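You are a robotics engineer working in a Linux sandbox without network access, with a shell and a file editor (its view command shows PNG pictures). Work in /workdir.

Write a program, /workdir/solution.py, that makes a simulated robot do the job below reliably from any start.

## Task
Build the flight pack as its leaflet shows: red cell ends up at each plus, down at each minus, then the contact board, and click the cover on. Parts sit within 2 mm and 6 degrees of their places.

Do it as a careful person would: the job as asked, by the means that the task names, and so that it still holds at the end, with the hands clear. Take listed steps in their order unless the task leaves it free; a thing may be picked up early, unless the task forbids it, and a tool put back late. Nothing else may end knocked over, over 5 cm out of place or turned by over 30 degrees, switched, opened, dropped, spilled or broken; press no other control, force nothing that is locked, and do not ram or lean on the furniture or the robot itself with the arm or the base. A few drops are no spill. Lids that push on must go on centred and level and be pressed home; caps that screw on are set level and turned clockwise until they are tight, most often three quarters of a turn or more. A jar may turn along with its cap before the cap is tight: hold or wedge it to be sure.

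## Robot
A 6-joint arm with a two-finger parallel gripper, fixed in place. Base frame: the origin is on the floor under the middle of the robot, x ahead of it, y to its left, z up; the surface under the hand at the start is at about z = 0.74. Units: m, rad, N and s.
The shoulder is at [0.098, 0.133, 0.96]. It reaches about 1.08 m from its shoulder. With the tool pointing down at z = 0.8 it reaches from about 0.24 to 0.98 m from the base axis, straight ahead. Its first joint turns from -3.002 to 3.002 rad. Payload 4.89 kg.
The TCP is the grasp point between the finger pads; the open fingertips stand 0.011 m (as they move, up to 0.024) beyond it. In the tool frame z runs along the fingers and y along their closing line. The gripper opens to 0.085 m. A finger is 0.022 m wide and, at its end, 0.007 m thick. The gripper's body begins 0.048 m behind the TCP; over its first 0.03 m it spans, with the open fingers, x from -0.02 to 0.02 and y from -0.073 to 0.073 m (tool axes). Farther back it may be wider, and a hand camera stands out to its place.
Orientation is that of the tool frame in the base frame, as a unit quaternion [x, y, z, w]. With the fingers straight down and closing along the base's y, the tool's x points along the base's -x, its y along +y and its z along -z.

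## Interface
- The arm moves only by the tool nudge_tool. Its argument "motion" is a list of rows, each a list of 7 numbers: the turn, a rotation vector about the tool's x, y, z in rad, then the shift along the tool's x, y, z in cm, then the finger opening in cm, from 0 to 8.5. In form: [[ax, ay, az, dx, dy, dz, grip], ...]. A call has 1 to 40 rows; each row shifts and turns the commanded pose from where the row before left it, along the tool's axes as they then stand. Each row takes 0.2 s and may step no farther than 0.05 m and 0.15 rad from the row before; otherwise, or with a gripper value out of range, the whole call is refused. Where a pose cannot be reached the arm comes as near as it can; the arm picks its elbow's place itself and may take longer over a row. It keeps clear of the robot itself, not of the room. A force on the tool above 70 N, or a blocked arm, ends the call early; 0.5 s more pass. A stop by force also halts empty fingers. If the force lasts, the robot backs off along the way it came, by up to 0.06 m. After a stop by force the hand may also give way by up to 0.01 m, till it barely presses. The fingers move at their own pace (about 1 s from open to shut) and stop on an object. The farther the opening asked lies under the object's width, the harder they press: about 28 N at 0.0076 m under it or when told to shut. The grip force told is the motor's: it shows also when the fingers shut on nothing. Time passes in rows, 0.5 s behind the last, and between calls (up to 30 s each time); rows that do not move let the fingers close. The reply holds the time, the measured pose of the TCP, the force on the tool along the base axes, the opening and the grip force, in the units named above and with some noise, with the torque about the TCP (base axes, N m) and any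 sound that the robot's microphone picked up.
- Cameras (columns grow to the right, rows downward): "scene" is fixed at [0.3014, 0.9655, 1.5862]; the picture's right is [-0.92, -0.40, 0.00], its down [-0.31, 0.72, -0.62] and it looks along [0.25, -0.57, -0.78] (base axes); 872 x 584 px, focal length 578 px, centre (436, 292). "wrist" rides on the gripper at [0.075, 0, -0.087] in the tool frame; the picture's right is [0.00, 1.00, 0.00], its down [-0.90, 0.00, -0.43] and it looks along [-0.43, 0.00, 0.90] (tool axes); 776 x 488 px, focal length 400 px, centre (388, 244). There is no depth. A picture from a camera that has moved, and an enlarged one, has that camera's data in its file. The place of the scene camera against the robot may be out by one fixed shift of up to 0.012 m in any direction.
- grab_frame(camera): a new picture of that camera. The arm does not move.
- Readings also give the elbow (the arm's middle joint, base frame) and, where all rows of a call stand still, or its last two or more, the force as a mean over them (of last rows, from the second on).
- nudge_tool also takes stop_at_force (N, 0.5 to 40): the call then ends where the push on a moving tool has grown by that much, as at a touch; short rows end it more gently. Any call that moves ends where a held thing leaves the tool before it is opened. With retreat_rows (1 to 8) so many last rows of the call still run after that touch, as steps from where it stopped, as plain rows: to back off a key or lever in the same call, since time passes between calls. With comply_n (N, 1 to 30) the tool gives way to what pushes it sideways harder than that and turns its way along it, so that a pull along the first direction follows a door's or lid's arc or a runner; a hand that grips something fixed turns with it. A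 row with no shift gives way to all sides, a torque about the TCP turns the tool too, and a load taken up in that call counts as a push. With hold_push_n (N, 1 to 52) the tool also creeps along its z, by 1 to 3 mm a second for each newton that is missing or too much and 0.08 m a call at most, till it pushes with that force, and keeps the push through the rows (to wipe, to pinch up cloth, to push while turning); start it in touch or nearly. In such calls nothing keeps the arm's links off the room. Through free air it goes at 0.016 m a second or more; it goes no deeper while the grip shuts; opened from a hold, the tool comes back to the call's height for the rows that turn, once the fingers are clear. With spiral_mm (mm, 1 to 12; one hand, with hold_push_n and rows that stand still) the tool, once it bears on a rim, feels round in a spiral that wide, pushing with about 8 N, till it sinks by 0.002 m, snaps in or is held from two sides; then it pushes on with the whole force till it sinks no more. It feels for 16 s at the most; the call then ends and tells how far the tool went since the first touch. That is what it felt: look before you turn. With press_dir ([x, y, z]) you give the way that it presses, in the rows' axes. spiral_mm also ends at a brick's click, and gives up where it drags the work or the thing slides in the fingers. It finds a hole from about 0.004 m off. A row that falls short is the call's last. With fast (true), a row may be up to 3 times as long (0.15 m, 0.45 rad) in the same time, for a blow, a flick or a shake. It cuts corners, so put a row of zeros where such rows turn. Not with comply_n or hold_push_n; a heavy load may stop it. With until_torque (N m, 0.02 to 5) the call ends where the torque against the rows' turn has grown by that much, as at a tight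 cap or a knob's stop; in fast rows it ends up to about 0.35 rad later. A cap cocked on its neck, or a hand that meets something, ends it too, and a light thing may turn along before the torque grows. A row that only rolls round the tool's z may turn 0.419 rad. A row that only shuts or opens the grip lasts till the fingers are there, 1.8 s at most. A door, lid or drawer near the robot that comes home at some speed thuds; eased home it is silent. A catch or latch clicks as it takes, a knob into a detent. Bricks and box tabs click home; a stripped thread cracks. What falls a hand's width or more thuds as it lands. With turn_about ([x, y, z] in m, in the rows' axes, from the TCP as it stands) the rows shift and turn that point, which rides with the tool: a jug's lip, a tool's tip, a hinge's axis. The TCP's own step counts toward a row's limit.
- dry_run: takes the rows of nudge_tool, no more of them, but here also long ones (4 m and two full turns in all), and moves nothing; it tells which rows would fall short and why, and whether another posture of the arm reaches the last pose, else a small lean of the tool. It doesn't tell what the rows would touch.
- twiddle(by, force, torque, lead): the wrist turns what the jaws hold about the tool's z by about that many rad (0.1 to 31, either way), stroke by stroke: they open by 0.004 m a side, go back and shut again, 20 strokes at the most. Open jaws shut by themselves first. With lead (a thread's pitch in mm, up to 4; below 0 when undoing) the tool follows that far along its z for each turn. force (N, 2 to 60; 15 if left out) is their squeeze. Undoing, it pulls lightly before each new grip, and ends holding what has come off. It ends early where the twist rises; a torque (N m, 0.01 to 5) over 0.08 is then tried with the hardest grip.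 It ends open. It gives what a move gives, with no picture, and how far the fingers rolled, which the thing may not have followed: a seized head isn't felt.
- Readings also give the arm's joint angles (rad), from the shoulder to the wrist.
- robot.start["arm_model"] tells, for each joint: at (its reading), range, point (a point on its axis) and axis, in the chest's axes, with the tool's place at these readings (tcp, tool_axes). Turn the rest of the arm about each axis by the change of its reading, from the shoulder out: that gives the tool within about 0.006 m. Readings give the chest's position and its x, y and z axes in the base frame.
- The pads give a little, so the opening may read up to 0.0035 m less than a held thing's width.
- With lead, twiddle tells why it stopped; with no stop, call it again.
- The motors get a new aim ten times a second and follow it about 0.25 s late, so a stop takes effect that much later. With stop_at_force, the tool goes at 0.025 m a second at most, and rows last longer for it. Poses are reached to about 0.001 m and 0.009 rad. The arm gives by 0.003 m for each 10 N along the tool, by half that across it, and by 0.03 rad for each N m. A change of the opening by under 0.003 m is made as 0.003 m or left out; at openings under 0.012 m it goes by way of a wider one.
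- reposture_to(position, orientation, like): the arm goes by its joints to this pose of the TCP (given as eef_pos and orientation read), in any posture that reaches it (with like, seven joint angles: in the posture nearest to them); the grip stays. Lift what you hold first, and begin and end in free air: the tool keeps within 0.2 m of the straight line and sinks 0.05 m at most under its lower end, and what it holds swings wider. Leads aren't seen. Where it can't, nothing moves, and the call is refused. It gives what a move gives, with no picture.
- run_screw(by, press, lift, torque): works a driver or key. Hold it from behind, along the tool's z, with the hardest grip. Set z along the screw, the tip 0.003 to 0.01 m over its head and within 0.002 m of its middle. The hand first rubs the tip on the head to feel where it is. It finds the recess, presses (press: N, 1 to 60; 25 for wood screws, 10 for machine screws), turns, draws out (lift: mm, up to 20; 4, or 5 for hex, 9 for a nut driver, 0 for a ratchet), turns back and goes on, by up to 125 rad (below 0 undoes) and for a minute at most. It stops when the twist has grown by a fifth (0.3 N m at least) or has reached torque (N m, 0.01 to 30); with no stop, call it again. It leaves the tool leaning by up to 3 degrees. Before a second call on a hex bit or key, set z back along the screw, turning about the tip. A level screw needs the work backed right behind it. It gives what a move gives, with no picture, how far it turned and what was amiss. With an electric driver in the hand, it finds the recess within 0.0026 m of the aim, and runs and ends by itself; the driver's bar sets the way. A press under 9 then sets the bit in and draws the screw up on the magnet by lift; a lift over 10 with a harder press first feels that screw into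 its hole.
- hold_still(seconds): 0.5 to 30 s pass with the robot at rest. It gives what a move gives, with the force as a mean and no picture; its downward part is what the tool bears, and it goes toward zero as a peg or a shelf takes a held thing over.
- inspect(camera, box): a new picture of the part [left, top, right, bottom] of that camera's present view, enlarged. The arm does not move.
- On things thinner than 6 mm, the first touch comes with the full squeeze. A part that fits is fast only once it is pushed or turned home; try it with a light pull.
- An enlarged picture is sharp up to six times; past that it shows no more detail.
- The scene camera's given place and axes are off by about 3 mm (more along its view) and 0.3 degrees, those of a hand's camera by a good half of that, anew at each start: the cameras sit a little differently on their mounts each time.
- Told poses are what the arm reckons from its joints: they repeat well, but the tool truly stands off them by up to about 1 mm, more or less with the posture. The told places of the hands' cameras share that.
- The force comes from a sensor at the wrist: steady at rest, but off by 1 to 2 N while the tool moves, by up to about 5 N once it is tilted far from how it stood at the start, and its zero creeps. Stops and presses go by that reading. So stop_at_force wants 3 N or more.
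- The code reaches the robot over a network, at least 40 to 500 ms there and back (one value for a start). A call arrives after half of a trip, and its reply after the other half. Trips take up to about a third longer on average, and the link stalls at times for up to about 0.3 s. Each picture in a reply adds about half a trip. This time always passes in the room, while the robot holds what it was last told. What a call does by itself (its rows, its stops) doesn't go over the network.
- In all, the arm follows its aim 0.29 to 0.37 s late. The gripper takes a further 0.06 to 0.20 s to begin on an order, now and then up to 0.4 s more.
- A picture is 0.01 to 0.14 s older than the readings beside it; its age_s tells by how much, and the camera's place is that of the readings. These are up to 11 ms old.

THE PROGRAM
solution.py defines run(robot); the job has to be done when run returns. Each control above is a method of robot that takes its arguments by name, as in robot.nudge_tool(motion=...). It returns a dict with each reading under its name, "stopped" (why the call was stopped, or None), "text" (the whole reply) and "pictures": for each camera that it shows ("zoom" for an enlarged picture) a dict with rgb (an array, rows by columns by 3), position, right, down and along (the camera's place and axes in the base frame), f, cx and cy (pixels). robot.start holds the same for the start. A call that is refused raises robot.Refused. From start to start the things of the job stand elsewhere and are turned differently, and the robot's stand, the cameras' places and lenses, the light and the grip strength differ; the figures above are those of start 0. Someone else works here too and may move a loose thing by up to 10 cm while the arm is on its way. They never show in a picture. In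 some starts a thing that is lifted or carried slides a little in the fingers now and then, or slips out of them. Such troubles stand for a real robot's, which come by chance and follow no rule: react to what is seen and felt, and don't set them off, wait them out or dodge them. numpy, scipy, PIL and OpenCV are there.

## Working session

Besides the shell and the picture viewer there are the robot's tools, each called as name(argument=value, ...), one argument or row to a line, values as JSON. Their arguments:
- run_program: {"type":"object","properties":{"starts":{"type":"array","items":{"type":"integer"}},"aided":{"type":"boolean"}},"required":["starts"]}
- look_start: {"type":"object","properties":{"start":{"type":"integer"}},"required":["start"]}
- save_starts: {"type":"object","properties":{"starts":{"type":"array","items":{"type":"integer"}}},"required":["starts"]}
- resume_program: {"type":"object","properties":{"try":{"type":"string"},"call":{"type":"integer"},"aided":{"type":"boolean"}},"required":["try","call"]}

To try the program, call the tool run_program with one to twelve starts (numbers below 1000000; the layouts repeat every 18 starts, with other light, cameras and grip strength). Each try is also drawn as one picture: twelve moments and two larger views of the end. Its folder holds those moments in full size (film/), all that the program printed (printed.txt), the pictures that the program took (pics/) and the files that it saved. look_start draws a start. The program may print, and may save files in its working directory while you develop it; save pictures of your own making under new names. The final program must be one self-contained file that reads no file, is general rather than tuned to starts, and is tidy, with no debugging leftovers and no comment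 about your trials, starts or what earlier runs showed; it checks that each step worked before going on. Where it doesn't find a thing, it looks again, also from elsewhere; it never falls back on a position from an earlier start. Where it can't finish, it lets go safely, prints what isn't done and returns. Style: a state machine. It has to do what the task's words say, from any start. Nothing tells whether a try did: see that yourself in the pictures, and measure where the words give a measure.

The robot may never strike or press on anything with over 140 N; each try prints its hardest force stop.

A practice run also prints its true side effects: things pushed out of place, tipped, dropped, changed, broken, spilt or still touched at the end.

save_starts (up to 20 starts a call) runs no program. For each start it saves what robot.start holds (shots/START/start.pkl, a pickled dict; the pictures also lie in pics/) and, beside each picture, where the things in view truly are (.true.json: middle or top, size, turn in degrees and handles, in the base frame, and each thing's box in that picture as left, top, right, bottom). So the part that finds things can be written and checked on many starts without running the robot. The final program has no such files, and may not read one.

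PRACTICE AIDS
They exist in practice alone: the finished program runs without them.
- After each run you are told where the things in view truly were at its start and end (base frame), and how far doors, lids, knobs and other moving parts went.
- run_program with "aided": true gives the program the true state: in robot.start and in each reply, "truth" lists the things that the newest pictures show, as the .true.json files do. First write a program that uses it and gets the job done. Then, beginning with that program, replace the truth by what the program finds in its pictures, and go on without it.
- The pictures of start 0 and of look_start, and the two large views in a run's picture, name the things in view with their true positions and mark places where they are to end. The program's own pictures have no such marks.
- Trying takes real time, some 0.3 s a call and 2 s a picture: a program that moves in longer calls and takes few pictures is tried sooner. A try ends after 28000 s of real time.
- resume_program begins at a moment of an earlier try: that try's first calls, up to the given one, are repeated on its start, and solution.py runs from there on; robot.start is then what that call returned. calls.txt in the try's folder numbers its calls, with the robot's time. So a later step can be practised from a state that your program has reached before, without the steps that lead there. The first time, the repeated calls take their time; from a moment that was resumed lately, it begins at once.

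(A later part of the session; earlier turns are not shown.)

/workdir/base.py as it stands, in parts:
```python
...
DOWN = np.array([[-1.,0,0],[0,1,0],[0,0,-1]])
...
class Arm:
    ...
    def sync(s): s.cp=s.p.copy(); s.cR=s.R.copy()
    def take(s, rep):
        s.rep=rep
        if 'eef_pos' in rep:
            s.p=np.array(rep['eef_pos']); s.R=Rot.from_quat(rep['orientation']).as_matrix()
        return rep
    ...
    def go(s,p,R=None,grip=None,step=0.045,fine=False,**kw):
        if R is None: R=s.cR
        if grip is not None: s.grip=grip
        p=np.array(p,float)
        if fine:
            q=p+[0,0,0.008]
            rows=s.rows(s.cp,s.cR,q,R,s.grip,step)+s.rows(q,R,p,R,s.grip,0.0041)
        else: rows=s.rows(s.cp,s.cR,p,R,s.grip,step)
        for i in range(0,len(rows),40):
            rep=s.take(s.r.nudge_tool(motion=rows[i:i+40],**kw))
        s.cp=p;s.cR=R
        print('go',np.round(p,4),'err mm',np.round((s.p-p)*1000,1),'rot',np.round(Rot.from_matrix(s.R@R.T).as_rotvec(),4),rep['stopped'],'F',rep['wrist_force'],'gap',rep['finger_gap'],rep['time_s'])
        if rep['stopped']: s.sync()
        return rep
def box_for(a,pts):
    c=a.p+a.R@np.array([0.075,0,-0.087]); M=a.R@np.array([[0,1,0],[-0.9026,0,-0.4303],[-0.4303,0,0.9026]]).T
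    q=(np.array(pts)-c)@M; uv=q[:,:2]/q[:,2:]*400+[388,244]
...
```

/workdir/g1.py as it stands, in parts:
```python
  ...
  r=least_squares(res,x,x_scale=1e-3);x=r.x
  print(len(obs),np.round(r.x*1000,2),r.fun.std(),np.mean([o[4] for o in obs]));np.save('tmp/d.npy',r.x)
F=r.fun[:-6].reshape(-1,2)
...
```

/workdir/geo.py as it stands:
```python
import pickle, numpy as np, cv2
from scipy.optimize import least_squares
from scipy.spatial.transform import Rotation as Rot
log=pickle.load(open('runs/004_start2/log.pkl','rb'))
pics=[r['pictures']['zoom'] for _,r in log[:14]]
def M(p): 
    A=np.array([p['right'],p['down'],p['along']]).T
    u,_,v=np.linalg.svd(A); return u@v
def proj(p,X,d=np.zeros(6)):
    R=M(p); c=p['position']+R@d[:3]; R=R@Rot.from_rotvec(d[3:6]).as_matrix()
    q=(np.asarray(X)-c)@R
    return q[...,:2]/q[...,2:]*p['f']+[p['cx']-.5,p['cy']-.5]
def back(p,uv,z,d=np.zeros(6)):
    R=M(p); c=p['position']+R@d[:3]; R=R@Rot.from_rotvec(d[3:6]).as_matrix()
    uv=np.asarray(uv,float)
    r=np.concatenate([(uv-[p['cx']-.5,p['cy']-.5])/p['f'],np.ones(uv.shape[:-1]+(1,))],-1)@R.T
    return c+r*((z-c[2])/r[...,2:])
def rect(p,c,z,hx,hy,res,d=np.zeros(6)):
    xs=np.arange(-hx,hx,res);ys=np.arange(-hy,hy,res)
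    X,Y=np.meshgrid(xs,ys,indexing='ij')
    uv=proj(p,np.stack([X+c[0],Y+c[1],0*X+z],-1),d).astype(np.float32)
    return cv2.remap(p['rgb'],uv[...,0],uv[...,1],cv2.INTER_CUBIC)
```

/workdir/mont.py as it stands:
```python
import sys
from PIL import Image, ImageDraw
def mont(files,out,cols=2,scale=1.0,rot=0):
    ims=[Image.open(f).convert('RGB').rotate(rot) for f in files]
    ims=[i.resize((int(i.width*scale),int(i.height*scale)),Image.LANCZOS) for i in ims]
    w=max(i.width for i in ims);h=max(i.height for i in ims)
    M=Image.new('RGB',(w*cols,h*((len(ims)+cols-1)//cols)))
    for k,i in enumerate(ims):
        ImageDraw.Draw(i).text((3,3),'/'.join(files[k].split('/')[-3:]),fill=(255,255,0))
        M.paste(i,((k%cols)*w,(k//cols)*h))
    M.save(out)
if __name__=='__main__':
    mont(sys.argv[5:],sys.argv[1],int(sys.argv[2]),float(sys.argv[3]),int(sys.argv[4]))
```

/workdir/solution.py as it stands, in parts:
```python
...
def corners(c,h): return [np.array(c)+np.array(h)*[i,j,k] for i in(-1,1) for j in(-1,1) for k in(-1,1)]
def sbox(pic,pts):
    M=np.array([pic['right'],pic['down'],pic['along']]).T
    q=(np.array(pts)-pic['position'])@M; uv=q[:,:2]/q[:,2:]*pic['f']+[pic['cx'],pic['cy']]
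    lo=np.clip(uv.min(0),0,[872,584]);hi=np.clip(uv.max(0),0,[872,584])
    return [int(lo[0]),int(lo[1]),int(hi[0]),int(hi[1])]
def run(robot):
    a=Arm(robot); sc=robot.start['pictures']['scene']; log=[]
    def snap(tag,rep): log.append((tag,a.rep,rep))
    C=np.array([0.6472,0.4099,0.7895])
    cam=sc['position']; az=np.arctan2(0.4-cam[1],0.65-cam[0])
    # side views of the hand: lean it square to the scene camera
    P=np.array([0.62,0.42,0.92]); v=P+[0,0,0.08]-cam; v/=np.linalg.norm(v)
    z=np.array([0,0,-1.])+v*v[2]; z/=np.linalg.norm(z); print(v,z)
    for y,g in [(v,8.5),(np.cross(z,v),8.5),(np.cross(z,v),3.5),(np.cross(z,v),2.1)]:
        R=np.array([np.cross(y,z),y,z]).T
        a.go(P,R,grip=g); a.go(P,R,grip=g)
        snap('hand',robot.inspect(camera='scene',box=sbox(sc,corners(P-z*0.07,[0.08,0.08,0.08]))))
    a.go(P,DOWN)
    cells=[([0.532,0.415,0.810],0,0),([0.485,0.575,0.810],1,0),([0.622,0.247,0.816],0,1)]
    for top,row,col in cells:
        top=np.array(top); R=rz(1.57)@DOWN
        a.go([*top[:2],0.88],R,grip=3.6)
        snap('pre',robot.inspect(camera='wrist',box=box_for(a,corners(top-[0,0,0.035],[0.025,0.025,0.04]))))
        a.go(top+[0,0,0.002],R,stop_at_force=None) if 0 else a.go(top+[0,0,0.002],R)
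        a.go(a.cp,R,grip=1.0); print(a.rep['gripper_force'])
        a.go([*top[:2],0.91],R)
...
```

View /workdir/tmp/a.png

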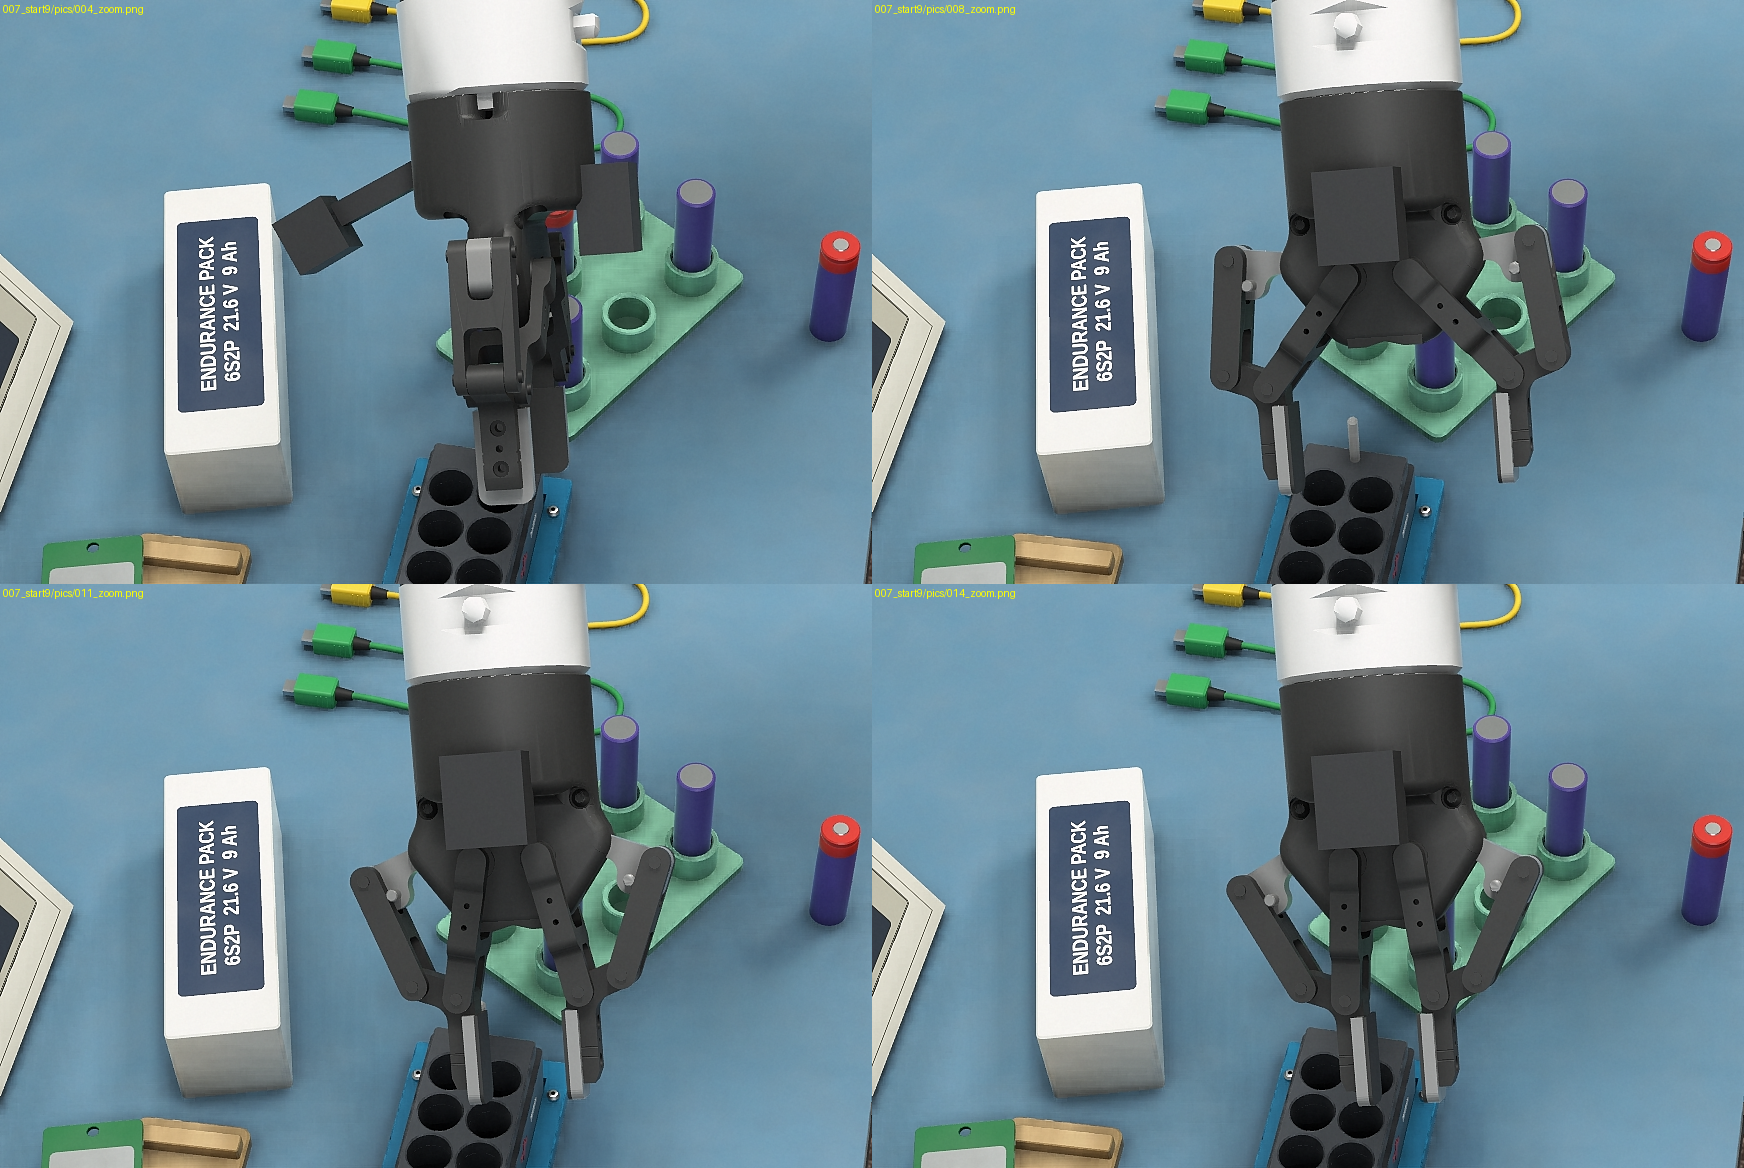

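```bash
cd /workdir; cat > g3.py <<'EOF'
from geo import *
log=pickle.load(open('runs/007_start9/log.pkl','rb'))
out=[]
for k,ax in [(0,0),(1,1),(2,1),(3,1)]:
    _,a,r=log[k]; p=r['pictures']['zoom']; R=Rot.from_quat(a['orientation']).as_matrix()
    res=0.0004
    U,V=np.meshgrid(np.arange(-0.11,0.11,res),np.arange(-0.17,0.04,res))
    P=np.array(a['eef_pos'])+U[...,None]*R[:,ax]+V[...,None]*R[:,2]
    uv=proj(p,P).astype(np.float32); im=cv2.remap(p['rgb'],uv[...,0],uv[...,1],cv2.INTER_LINEAR)
    im=np.clip(im.astype(float)*1.5,0,255).astype(np.uint8)
    for g in range(-100,101,20):
        x=int((g/1000+0.11)/res); cv2.line(im,(x,0),(x,600),(255,255,0),1); cv2.putText(im,str(g),(x+2,10),0,0.35,(255,0,0))
    for g in range(-160,41,20):
        y=int((g/1000+0.17)/res); cv2.line(im,(0,y),(600,y),(255,255,0),1); cv2.putText(im,str(g),(0,y-2),0,0.35,(255,0,0))
    out.append(im)
cv2.imwrite('tmp/a.png',np.vstack([np.hstack(out[:2]),np.hstack(out[2:])])[...,::-1])
EOF
python3 g3.py
python3 - <<'EOF'
import re
s=open('/workdir/base.py').read()
s=s.replace("        if rep['stopped']: s.sync()\n","""        if rep['stopped']: s.sync()
        s.cp=s.p+np.clip(s.cp-s.p,-0.0006,0.0006)
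        s.cR=Rot.from_rotvec(np.clip(Rot.from_matrix(s.cR@s.R.T).as_rotvec(),-0.005,0.005)).as_matrix()@s.R
""")
open('/workdir/base.py','w').write(s)
t=open('/workdir/solution.py').read()
t=t[t.index('def sbox'):]
i=t.index("    for y,g in [(v,8.5)"); j=t.index("    a.go(P,DOWN)")
t=t[:i]+t[j:]
open('/workdir/solution.py','w').write(s+t)
EOF
```

```text
(no output)
```

View /workdir/tmp/a.png

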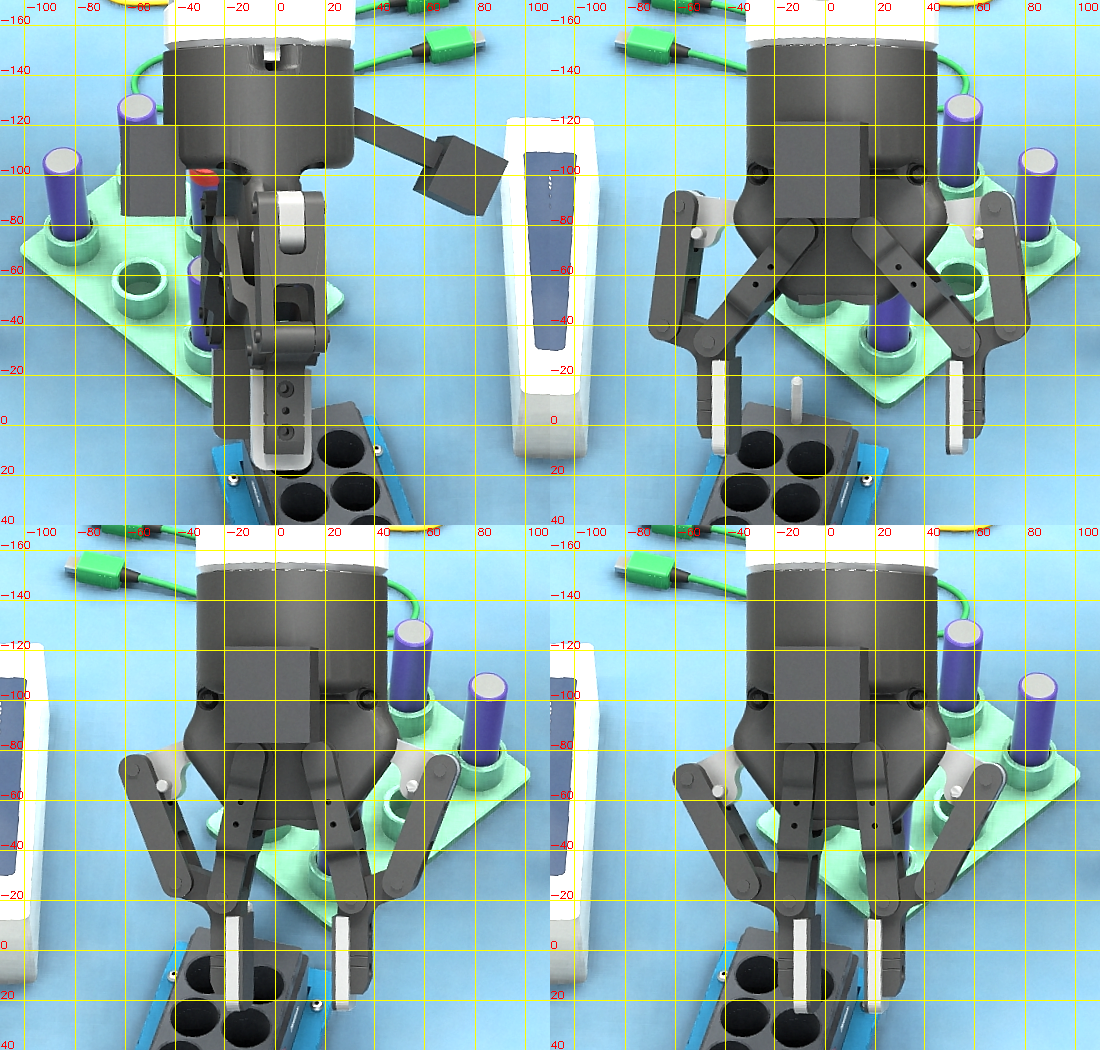

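run_program(
  starts=[9],
  aided=true,
)

```text
start 9: the program ran to its end; ended at 53 s after 55 calls; force stops 0; side effects: none; picture: runs/008_start9/film.png
truly, at the start (base frame, m): purple lithium cell middle [0.485, 0.575, 0.775], turned -123.0 degrees; purple lithium cell middle [0.485, 0.172, 0.775], turned 118.0 degrees; purple lithium cell middle [0.559, 0.623, 0.781], turned -1.0 degrees; purple lithium cell middle [0.558, 0.569, 0.781], turned -1.0 degrees; purple lithium cell middle [0.673, 0.665, 0.75], turned -92.0 degrees; purple lithium cell middle [0.73, 0.619, 0.775], turned 153.0 degrees; purple lithium cell middle [0.622, 0.247, 0.781], turned -31.0 degrees; purple lithium cell middle [0.668, 0.219, 0.781], turned -31.0 degrees; purple lithium cell middle [0.532, 0.415, 0.775], turned -33.0 degrees; purple lithium cell middle [0.64, 0.173, 0.781], turned -31.0 degrees; purple lithium cell middle [0.566, 0.155, 0.781], turned -31.0 degrees; purple lithium cell middle [0.612, 0.127, 0.781], turned -31.0 degrees; green contact board middle [0.813, 0.474, 0.764], turned -74.0 degrees; pack cover middle [0.803, 0.263, 0.767], turned -73.0 degrees; cell case middle [0.647, 0.41, 0.782], turned -90.0 degrees; white cell stand middle [0.586, 0.622, 0.752], turned -91.0 degrees
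truly, at the end (base frame, m): purple lithium cell middle [0.659, 0.472, 0.779], turned -124.0 degrees; purple lithium cell middle [0.485, 0.172, 0.775], turned 118.0 degrees; purple lithium cell middle [0.559, 0.623, 0.781], turned -1.0 degrees; purple lithium cell middle [0.558, 0.569, 0.781], turned -1.0 degrees; purple lithium cell middle [0.673, 0.665, 0.75], turned -92.0 degrees; purple lithium cell middle [0.73, 0.619, 0.775], turned 153.0 degrees; purple lithium cell middle [0.635, 0.448, 0.779], turned -39.0 degrees; purple lithium cell middle [0.634, 0.472, 0.779], turned -33.0 degrees; purple lithium cell middle [0.64, 0.173, 0.781], turned -31.0 degrees; purple lithium cell middle [0.566, 0.155, 0.781], turned -31.0 degrees; purple lithium cell middle [0.612, 0.127, 0.781], turned -31.0 degrees; green contact board middle [0.813, 0.474, 0.764], turned -74.0 degrees; pack cover middle [0.803, 0.263, 0.767], turned -73.0 degrees; cell case middle [0.647, 0.411, 0.782], turned -90.0 degrees; contact board rest middle [0.787, 0.435, 0.748], turned -87.0 degrees; white cell stand middle [0.586, 0.622, 0.752], turned -91.0 degrees
231, 0.148, 1.2591]
joints allow a turn about the tool's z of: [4.014, -1.92]
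chest position: [0.0001, -0.0001, 0.9601]
chest axes: [[1.0, 0.0, 0.0], [0.0, 1.0, 0.0], [0.0, 0.0, 1.0]]
go [0.6591 0.4711 0.8973] err mm [0.2 0.1 0. ] rot [ 0.0042 -0.0014  0.0036] None F [-1.4, -1.1, -0.1] gap 0.0302 35.1
[([0.659, 0.471, 0.779], 0), ([0.634, 0.471, 0.779], 0)]
go [0.622 0.247 0.88 ] err mm [-0.2  0.1  0.3] rot [ 0.0057 -0.0028  0.0036] None F [-0.8, 0.2, -0.5] gap 0.0364 37.2
go [0.622 0.247 0.818] err mm [ 0.6 -0.4 -0.1] rot [ 0.0028 -0.      0.0036] None F [-1.1, -0.3, 0.1] gap 0.0364 38.4
go [0.622 0.247 0.818] err mm [ 0.6 -0.4 -0.1] rot [ 0.0028 -0.      0.0036] None F [-1.2, -0.2, 0.3] gap 0.0209 39.9
39.3
go [0.622 0.247 0.91 ] err mm [ 0.  -0.4  0.2] rot [0.0014 0.0014 0.0036] None F [-1.4, 0.0, -0.7] gap 0.0209 41.2
go [0.635  0.4466 0.9045] err mm [ 1.1 -0.5  0.6] rot [ 0.0028 -0.      0.0036] None F [-1.1, -0.2, -1.4] gap 0.0209 43.8
go [0.635  0.4466 0.8695] err mm [-0.2 -0.6  0.6] rot [ 0.0028 -0.      0.0036] None F [-1.1, -0.7, -0.5] gap 0.0209 45.0
go [0.6352 0.4472 0.8649] err mm [-0.5 -0.1  0.4] rot [ 0.0028 -0.      0.0036] None F [-1.3, -0.2, -1.1] gap 0.0209 45.9
go [0.6352 0.4472 0.8579] err mm [-0.6 -0.   0.3] rot [ 0.0028 -0.      0.0036] None F [-1.3, 0.2, -0.4] gap 0.0209 47.8
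go [0.6352 0.4472 0.8509] err mm [-0.3  0.5  0.1] rot [ 0.0028 -0.      0.0036] None F [-1.0, 0.2, -0.6] gap 0.0209 48.8
go [0.6352 0.4472 0.8439] err mm [-0.4  0.5  0.6] rot [ 0.0028 -0.      0.0036] None F [-1.0, 0.5, -0.3] gap 0.0209 49.8
go [0.6352 0.4472 0.8369] err mm [-0.7  0.5 -0.2] rot [ 0.0028 -0.      0.0036] None F [-1.5, -0.1, -0.5] gap 0.0209 50.8
go [0.6351 0.4472 0.8369] err mm [-0.6  0.5 -0.1] rot [ 0.0028 -0.      0.0036] None F [-1.7, -0.4, 0.2] gap 0.0302 52.0
time_s: 52.0
eef_pos: [0.6345, 0.4478, 0.8368]
orientation: [0.708, -0.706, -0.001, -0.001]
wrist_force: [-1.7, -0.4, 0.2]
mean force: [-1.51, -0.17, 0.06]
wrist_torque: [0.07, -0.26, 0.0]
finger_gap: 0.0302
gripper_force: 0.2
joint angles: [0.476, 0.717, 0.0, 1.393, 2.112, 1.567, -1.096]
elbow: [0.3052, 0.134, 1.2801]
joints allow a turn about the tool's z of: [4.014, -1.92]
chest position: [0.0001, -0.0001, 0.9601]
chest axes: [[1.0, 0.0, 0.0], [0.0, 1.0, 0.0], [0.0, 0.0, 1.0]]
go [0.6351 0.4472 0.8969] err mm [-0.9  0.3  0.1] rot [ 0.0028 -0.      0.0036] None F [-1.6, -0.1, -0.9] gap 0.0302 53.1
[([0.659, 0.472, 0.779], 0), ([0.635, 0.448, 0.779], 180), ([0.634, 0.472, 0.779], 0)]
```

```bash
cd /workdir; grep '^go' runs/008_start9/printed.txt | head -26 | cut -c1-200;  P=runs/008_start9/pics; python3 mont.py tmp/a.png 3 0.7 0 $(ls $P/*zoom.png | tail -10 | head -9)
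```

```text
go [0.62 0.42 0.92] err mm [ 0.1  0.2 -0.4] rot [0.    0.004 0.   ] None F [-1.4, -0.7, -0.2] gap 0.0853 2.1
go [0.532 0.415 0.88 ] err mm [ 0.2 -0.3  0.8] rot [ 0.0042 -0.0014  0.0036] None F [-0.7, 0.1, 0.0] gap 0.036 5.2
go [0.532 0.415 0.812] err mm [0.1 0.  0.2] rot [ 0.0028 -0.      0.0036] None F [-0.3, -0.2, 0.2] gap 0.036 6.5
go [0.532 0.415 0.812] err mm [ 0.1 -0.1  0.1] rot [ 0.0028 -0.      0.0036] None F [-0.3, -0.3, 0.8] gap 0.0205 8.0
go [0.532 0.415 0.91 ] err mm [ 0.  -0.1  0.8] rot [ 0.0028 -0.      0.0036] None F [-1.4, -0.2, -1.5] gap 0.0205 9.3
go [0.635  0.4712 0.9045] err mm [ 0.4 -0.   0.2] rot [ 0.0028 -0.      0.0036] None F [-0.9, 0.0, -1.2] gap 0.0205 10.6
go [0.635  0.4712 0.8695] err mm [0.5 0.1 0.5] rot [ 0.0028 -0.      0.0036] None F [-1.3, 0.1, 0.0] gap 0.0205 11.7
go [0.6344 0.4711 0.865 ] err mm [0.1 0.  0. ] rot [ 0.0028 -0.      0.0036] None F [-1.1, -0.3, -1.1] gap 0.0205 12.7
go [0.6344 0.4711 0.858 ] err mm [0.3 0.  0.2] rot [ 0.0028 -0.      0.0036] None F [-0.9, -0.4, -0.4] gap 0.0205 13.7
go [0.6344 0.4711 0.851 ] err mm [0.5 0.1 0.3] rot [ 0.0028 -0.      0.0036] None F [-2.2, -0.5, -0.4] gap 0.0205 14.7
go [0.6344 0.4711 0.844 ] err mm [ 0.4 -0.1 -0.1] rot [ 0.0028 -0.      0.0036] None F [-0.7, -0.4, -0.3] gap 0.0205 15.7
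go [0.6344 0.4711 0.837 ] err mm [0.4 0.1 0.4] rot [ 0.0028 -0.      0.0036] None F [-0.6, 0.0, -0.3] gap 0.0205 16.7
go [0.6344 0.4711 0.837 ] err mm [0.4 0.1 0.4] rot [ 0.0028 -0.      0.0036] None F [-0.8, -0.2, 0.2] gap 0.0302 18.1
go [0.6344 0.4711 0.897 ] err mm [ 0.2  0.1 -0.2] rot [ 0.0042 -0.0014  0.0036] None F [-0.8, 0.6, 0.0] gap 0.0302 19.2
go [0.485 0.575 0.88 ] err mm [-0.3 -0.8  0.2] rot [ 0.0014 -0.0014  0.0036] None F [-0.5, 0.3, 0.4] gap 0.0364 21.0
go [0.485 0.575 0.812] err mm [ 0.2 -0.1  0.2] rot [ 0.0028 -0.      0.0036] None F [-0.5, -0.9, 0.0] gap 0.0364 22.2
go [0.485 0.575 0.812] err mm [ 0.2 -0.1  0.1] rot [ 0.0028 -0.      0.0036] None F [-0.5, -0.8, 0.0] gap 0.0205 23.7
go [0.485 0.575 0.91 ] err mm [-0.2 -0.4  0.5] rot [ 0.0028 -0.      0.0036] None F [-0.6, 0.3, -0.8] gap 0.0205 25.1
go [0.6594 0.4712 0.9045] err mm [-0.1  0.1  0.4] rot [0.0014 0.0014 0.0022] None F [-1.2, 0.4, 0.0] gap 0.0205 26.8
go [0.6594 0.4712 0.8695] err mm [0.5 0.1 0.3] rot [ 0.0028 -0.      0.0022] None F [-2.1, 0.4, -0.4] gap 0.0205 27.9
go [0.659  0.4711 0.8652] err mm [0.6 0.1 0.3] rot [ 0.0028 -0.      0.0022] None F [-0.5, 0.2, -0.6] gap 0.0205 28.8
go [0.659  0.4711 0.8582] err mm [0.4 0.1 0. ] rot [ 0.0028 -0.      0.0022] None F [-1.8, 0.3, -0.8] gap 0.0205 29.8
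go [0.659  0.4711 0.8512] err mm [0.6 0.1 0.4] rot [ 0.0028 -0.      0.0022] None F [-1.1, 0.0, -0.3] gap 0.0205 30.8
go [0.659  0.4711 0.8442] err mm [0.7 0.  0.5] rot [ 0.0028 -0.      0.0022] None F [-1.0, 0.1, -0.5] gap 0.0205 31.8
go [0.6591 0.4711 0.8372] err mm [0.3 0.1 0.7] rot [ 0.0028 -0.      0.0022] None F [-1.1, 0.1, 0.5] gap 0.0205 32.8
go [0.6591 0.4711 0.8373] err mm [0.3 0.1 0.5] rot [ 0.0028 -0.      0.0022] None F [-1.4, -0.1, 0.2] gap 0.0302 34.0
```

View /workdir/tmp/a.png

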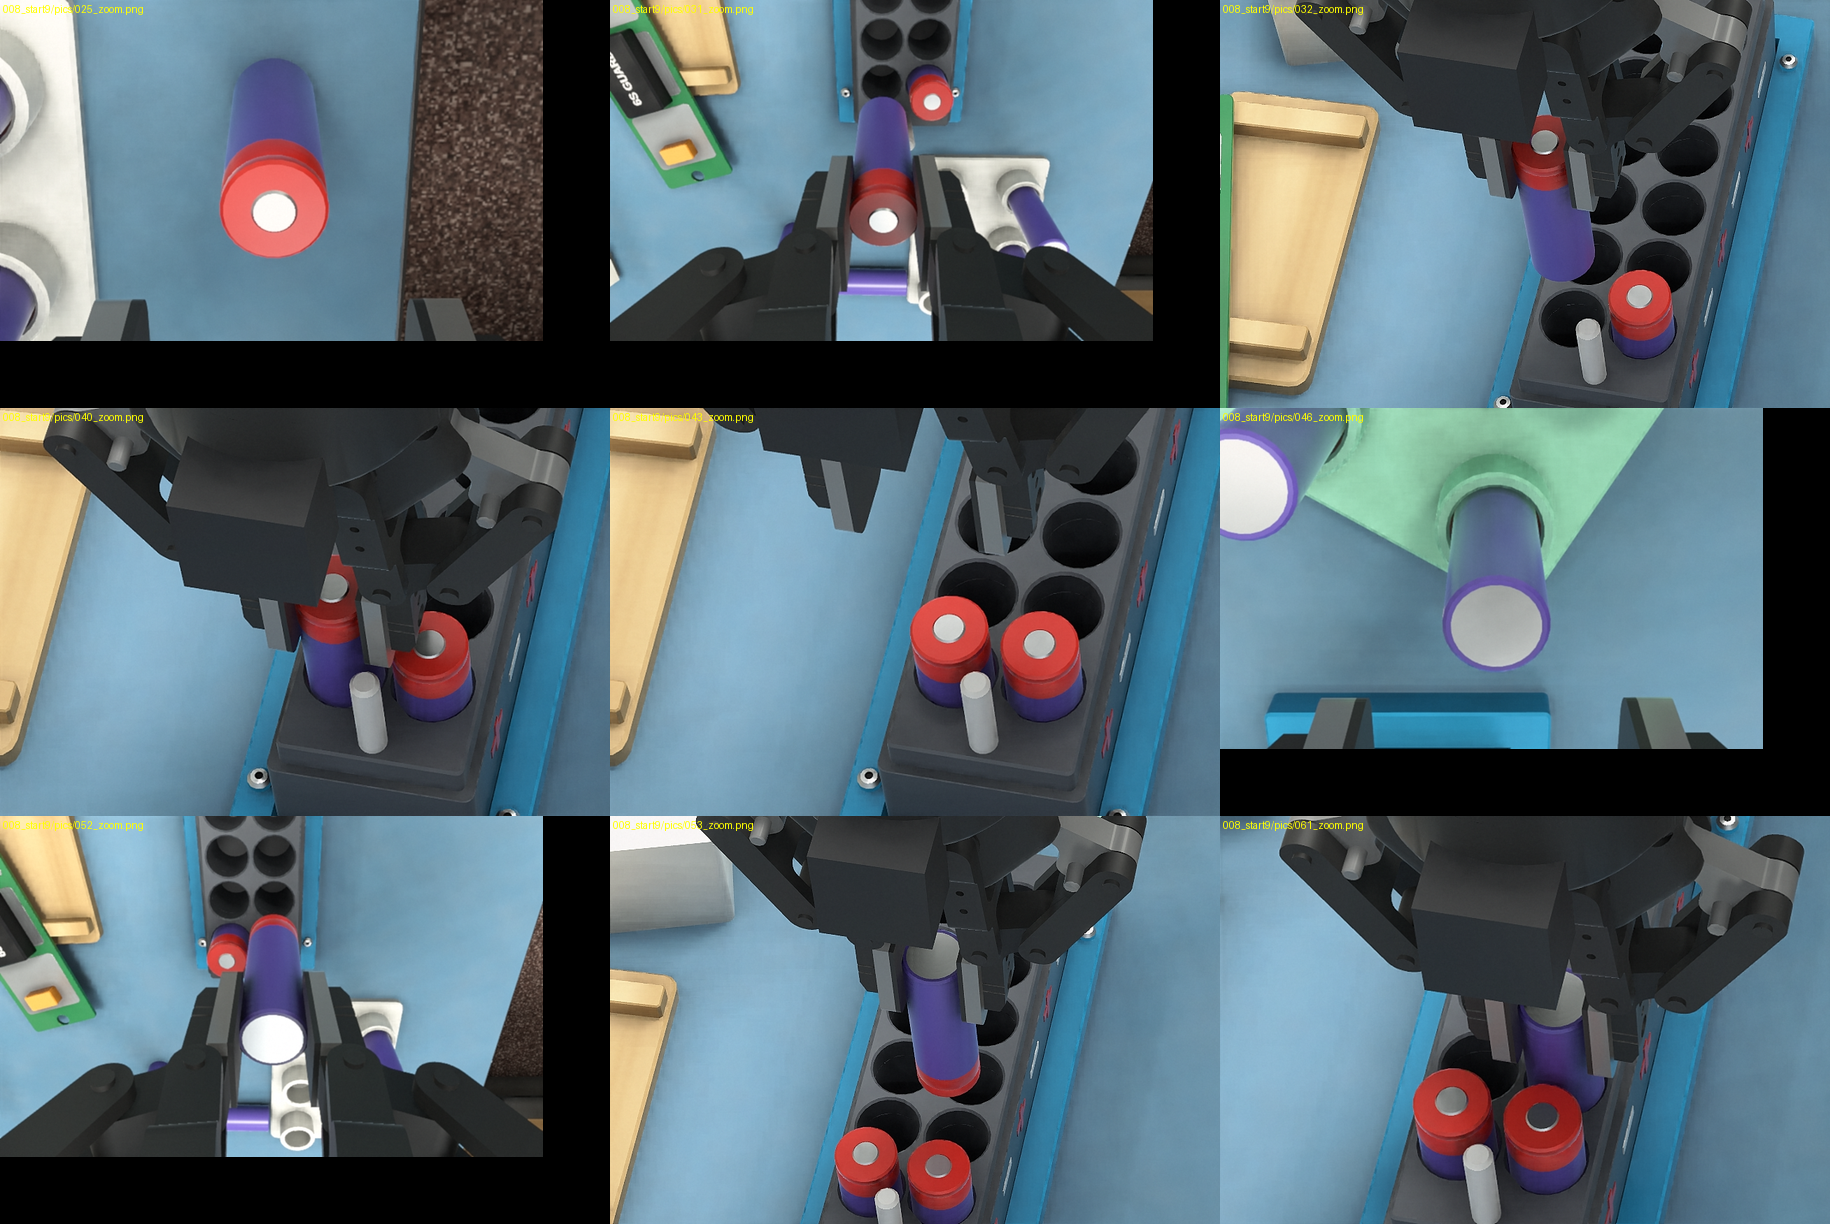

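```bash
cd /workdir; cat > g4.py <<'EOF'
from geo import *
x=np.load('tmp/d.npy'); d=x[6:]
def grid(p,c,yaw,z,hu,hv,res=0.000125,gain=1.0):
    U,V=np.meshgrid(np.arange(-hu,hu,res),np.arange(hv,-hv,-res))
    P=np.stack([c[0]+U*np.cos(yaw)-V*np.sin(yaw),c[1]+U*np.sin(yaw)+V*np.cos(yaw),0*U+z],-1)
    uv=proj(p,P,d).astype(np.float32); im=cv2.remap(p['rgb'],uv[...,0],uv[...,1],cv2.INTER_CUBIC)
    im=np.clip(im*gain,0,255).astype(np.uint8); o=im.copy()
    for g in range(-100,101,10):
        X=int(round((g/1000+hu)/res)); cv2.line(o,(X,0),(X,2000),(255,255,0),1); cv2.putText(im,str(g),(X+2,10),0,0.4,(255,0,0))
        Y=int(round((hv-g/1000)/res)); cv2.line(o,(0,Y),(3000,Y),(255,255,0),1); cv2.putText(im,str(g),(0,Y-2),0,0.4,(255,0,0))
    return cv2.addWeighted(im,0.65,o,0.35,0)
B=[0.8303,0.5417]; ya=np.radians(-86)
out=[grid(pics[9],B,ya,0.758,0.095,0.03),grid(pics[10],B,ya,0.758,0.095,0.03),grid(pics[9],B,ya,0.771,0.095,0.02,gain=1.5),grid(pics[10],B,ya,0.771,0.095,0.02,gain=1.5)]
cv2.imwrite('tmp/a.png',np.vstack(out)[...,::-1])
V=[0.8343,0.2257];ya=-np.pi/2
out=[grid(pics[12],V,ya,0.794,0.095,0.033),grid(pics[6],x[:2],ya,0.79,0.095,0.033,gain=1.5),grid(pics[5],x[:2],ya,0.823,0.095,0.008),grid(pics[6],x[:2],ya,0.823,0.095,0.008),grid(pics[0],x[:2],ya,0.823,0.095,0.008)]
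cv2.imwrite('tmp/b.png',np.vstack(out)[...,::-1])
# side wall of the case
U,Z=np.meshgrid(np.arange(-.095,.095,.000125),np.arange(0.83,0.735,-.000125))
o=[]
for off,rows in [(0.029,slice(280,760)),(0,slice(0,360))]:
    uv=proj(pics[5],np.stack([0*U+x[0]-off,x[1]-U,Z],-1),d).astype(np.float32); im=cv2.remap(pics[5]['rgb'],uv[...,0],uv[...,1],cv2.INTER_CUBIC)
    im=np.clip(im*1.5,0,255).astype(np.uint8)
    for g in range(740,830,10):
        Y=int((0.83-g/1000)/.000125); cv2.line(im,(0,Y),(1600,Y),(255,255,0),1); cv2.putText(im,str(g),(0,Y-2),0,0.4,(255,0,0))
    o.append(im[rows])
cv2.imwrite('tmp/c.png',np.vstack(o[::-1])[...,::-1])
EOF
python3 g4.py
```

```text
(no output)
```

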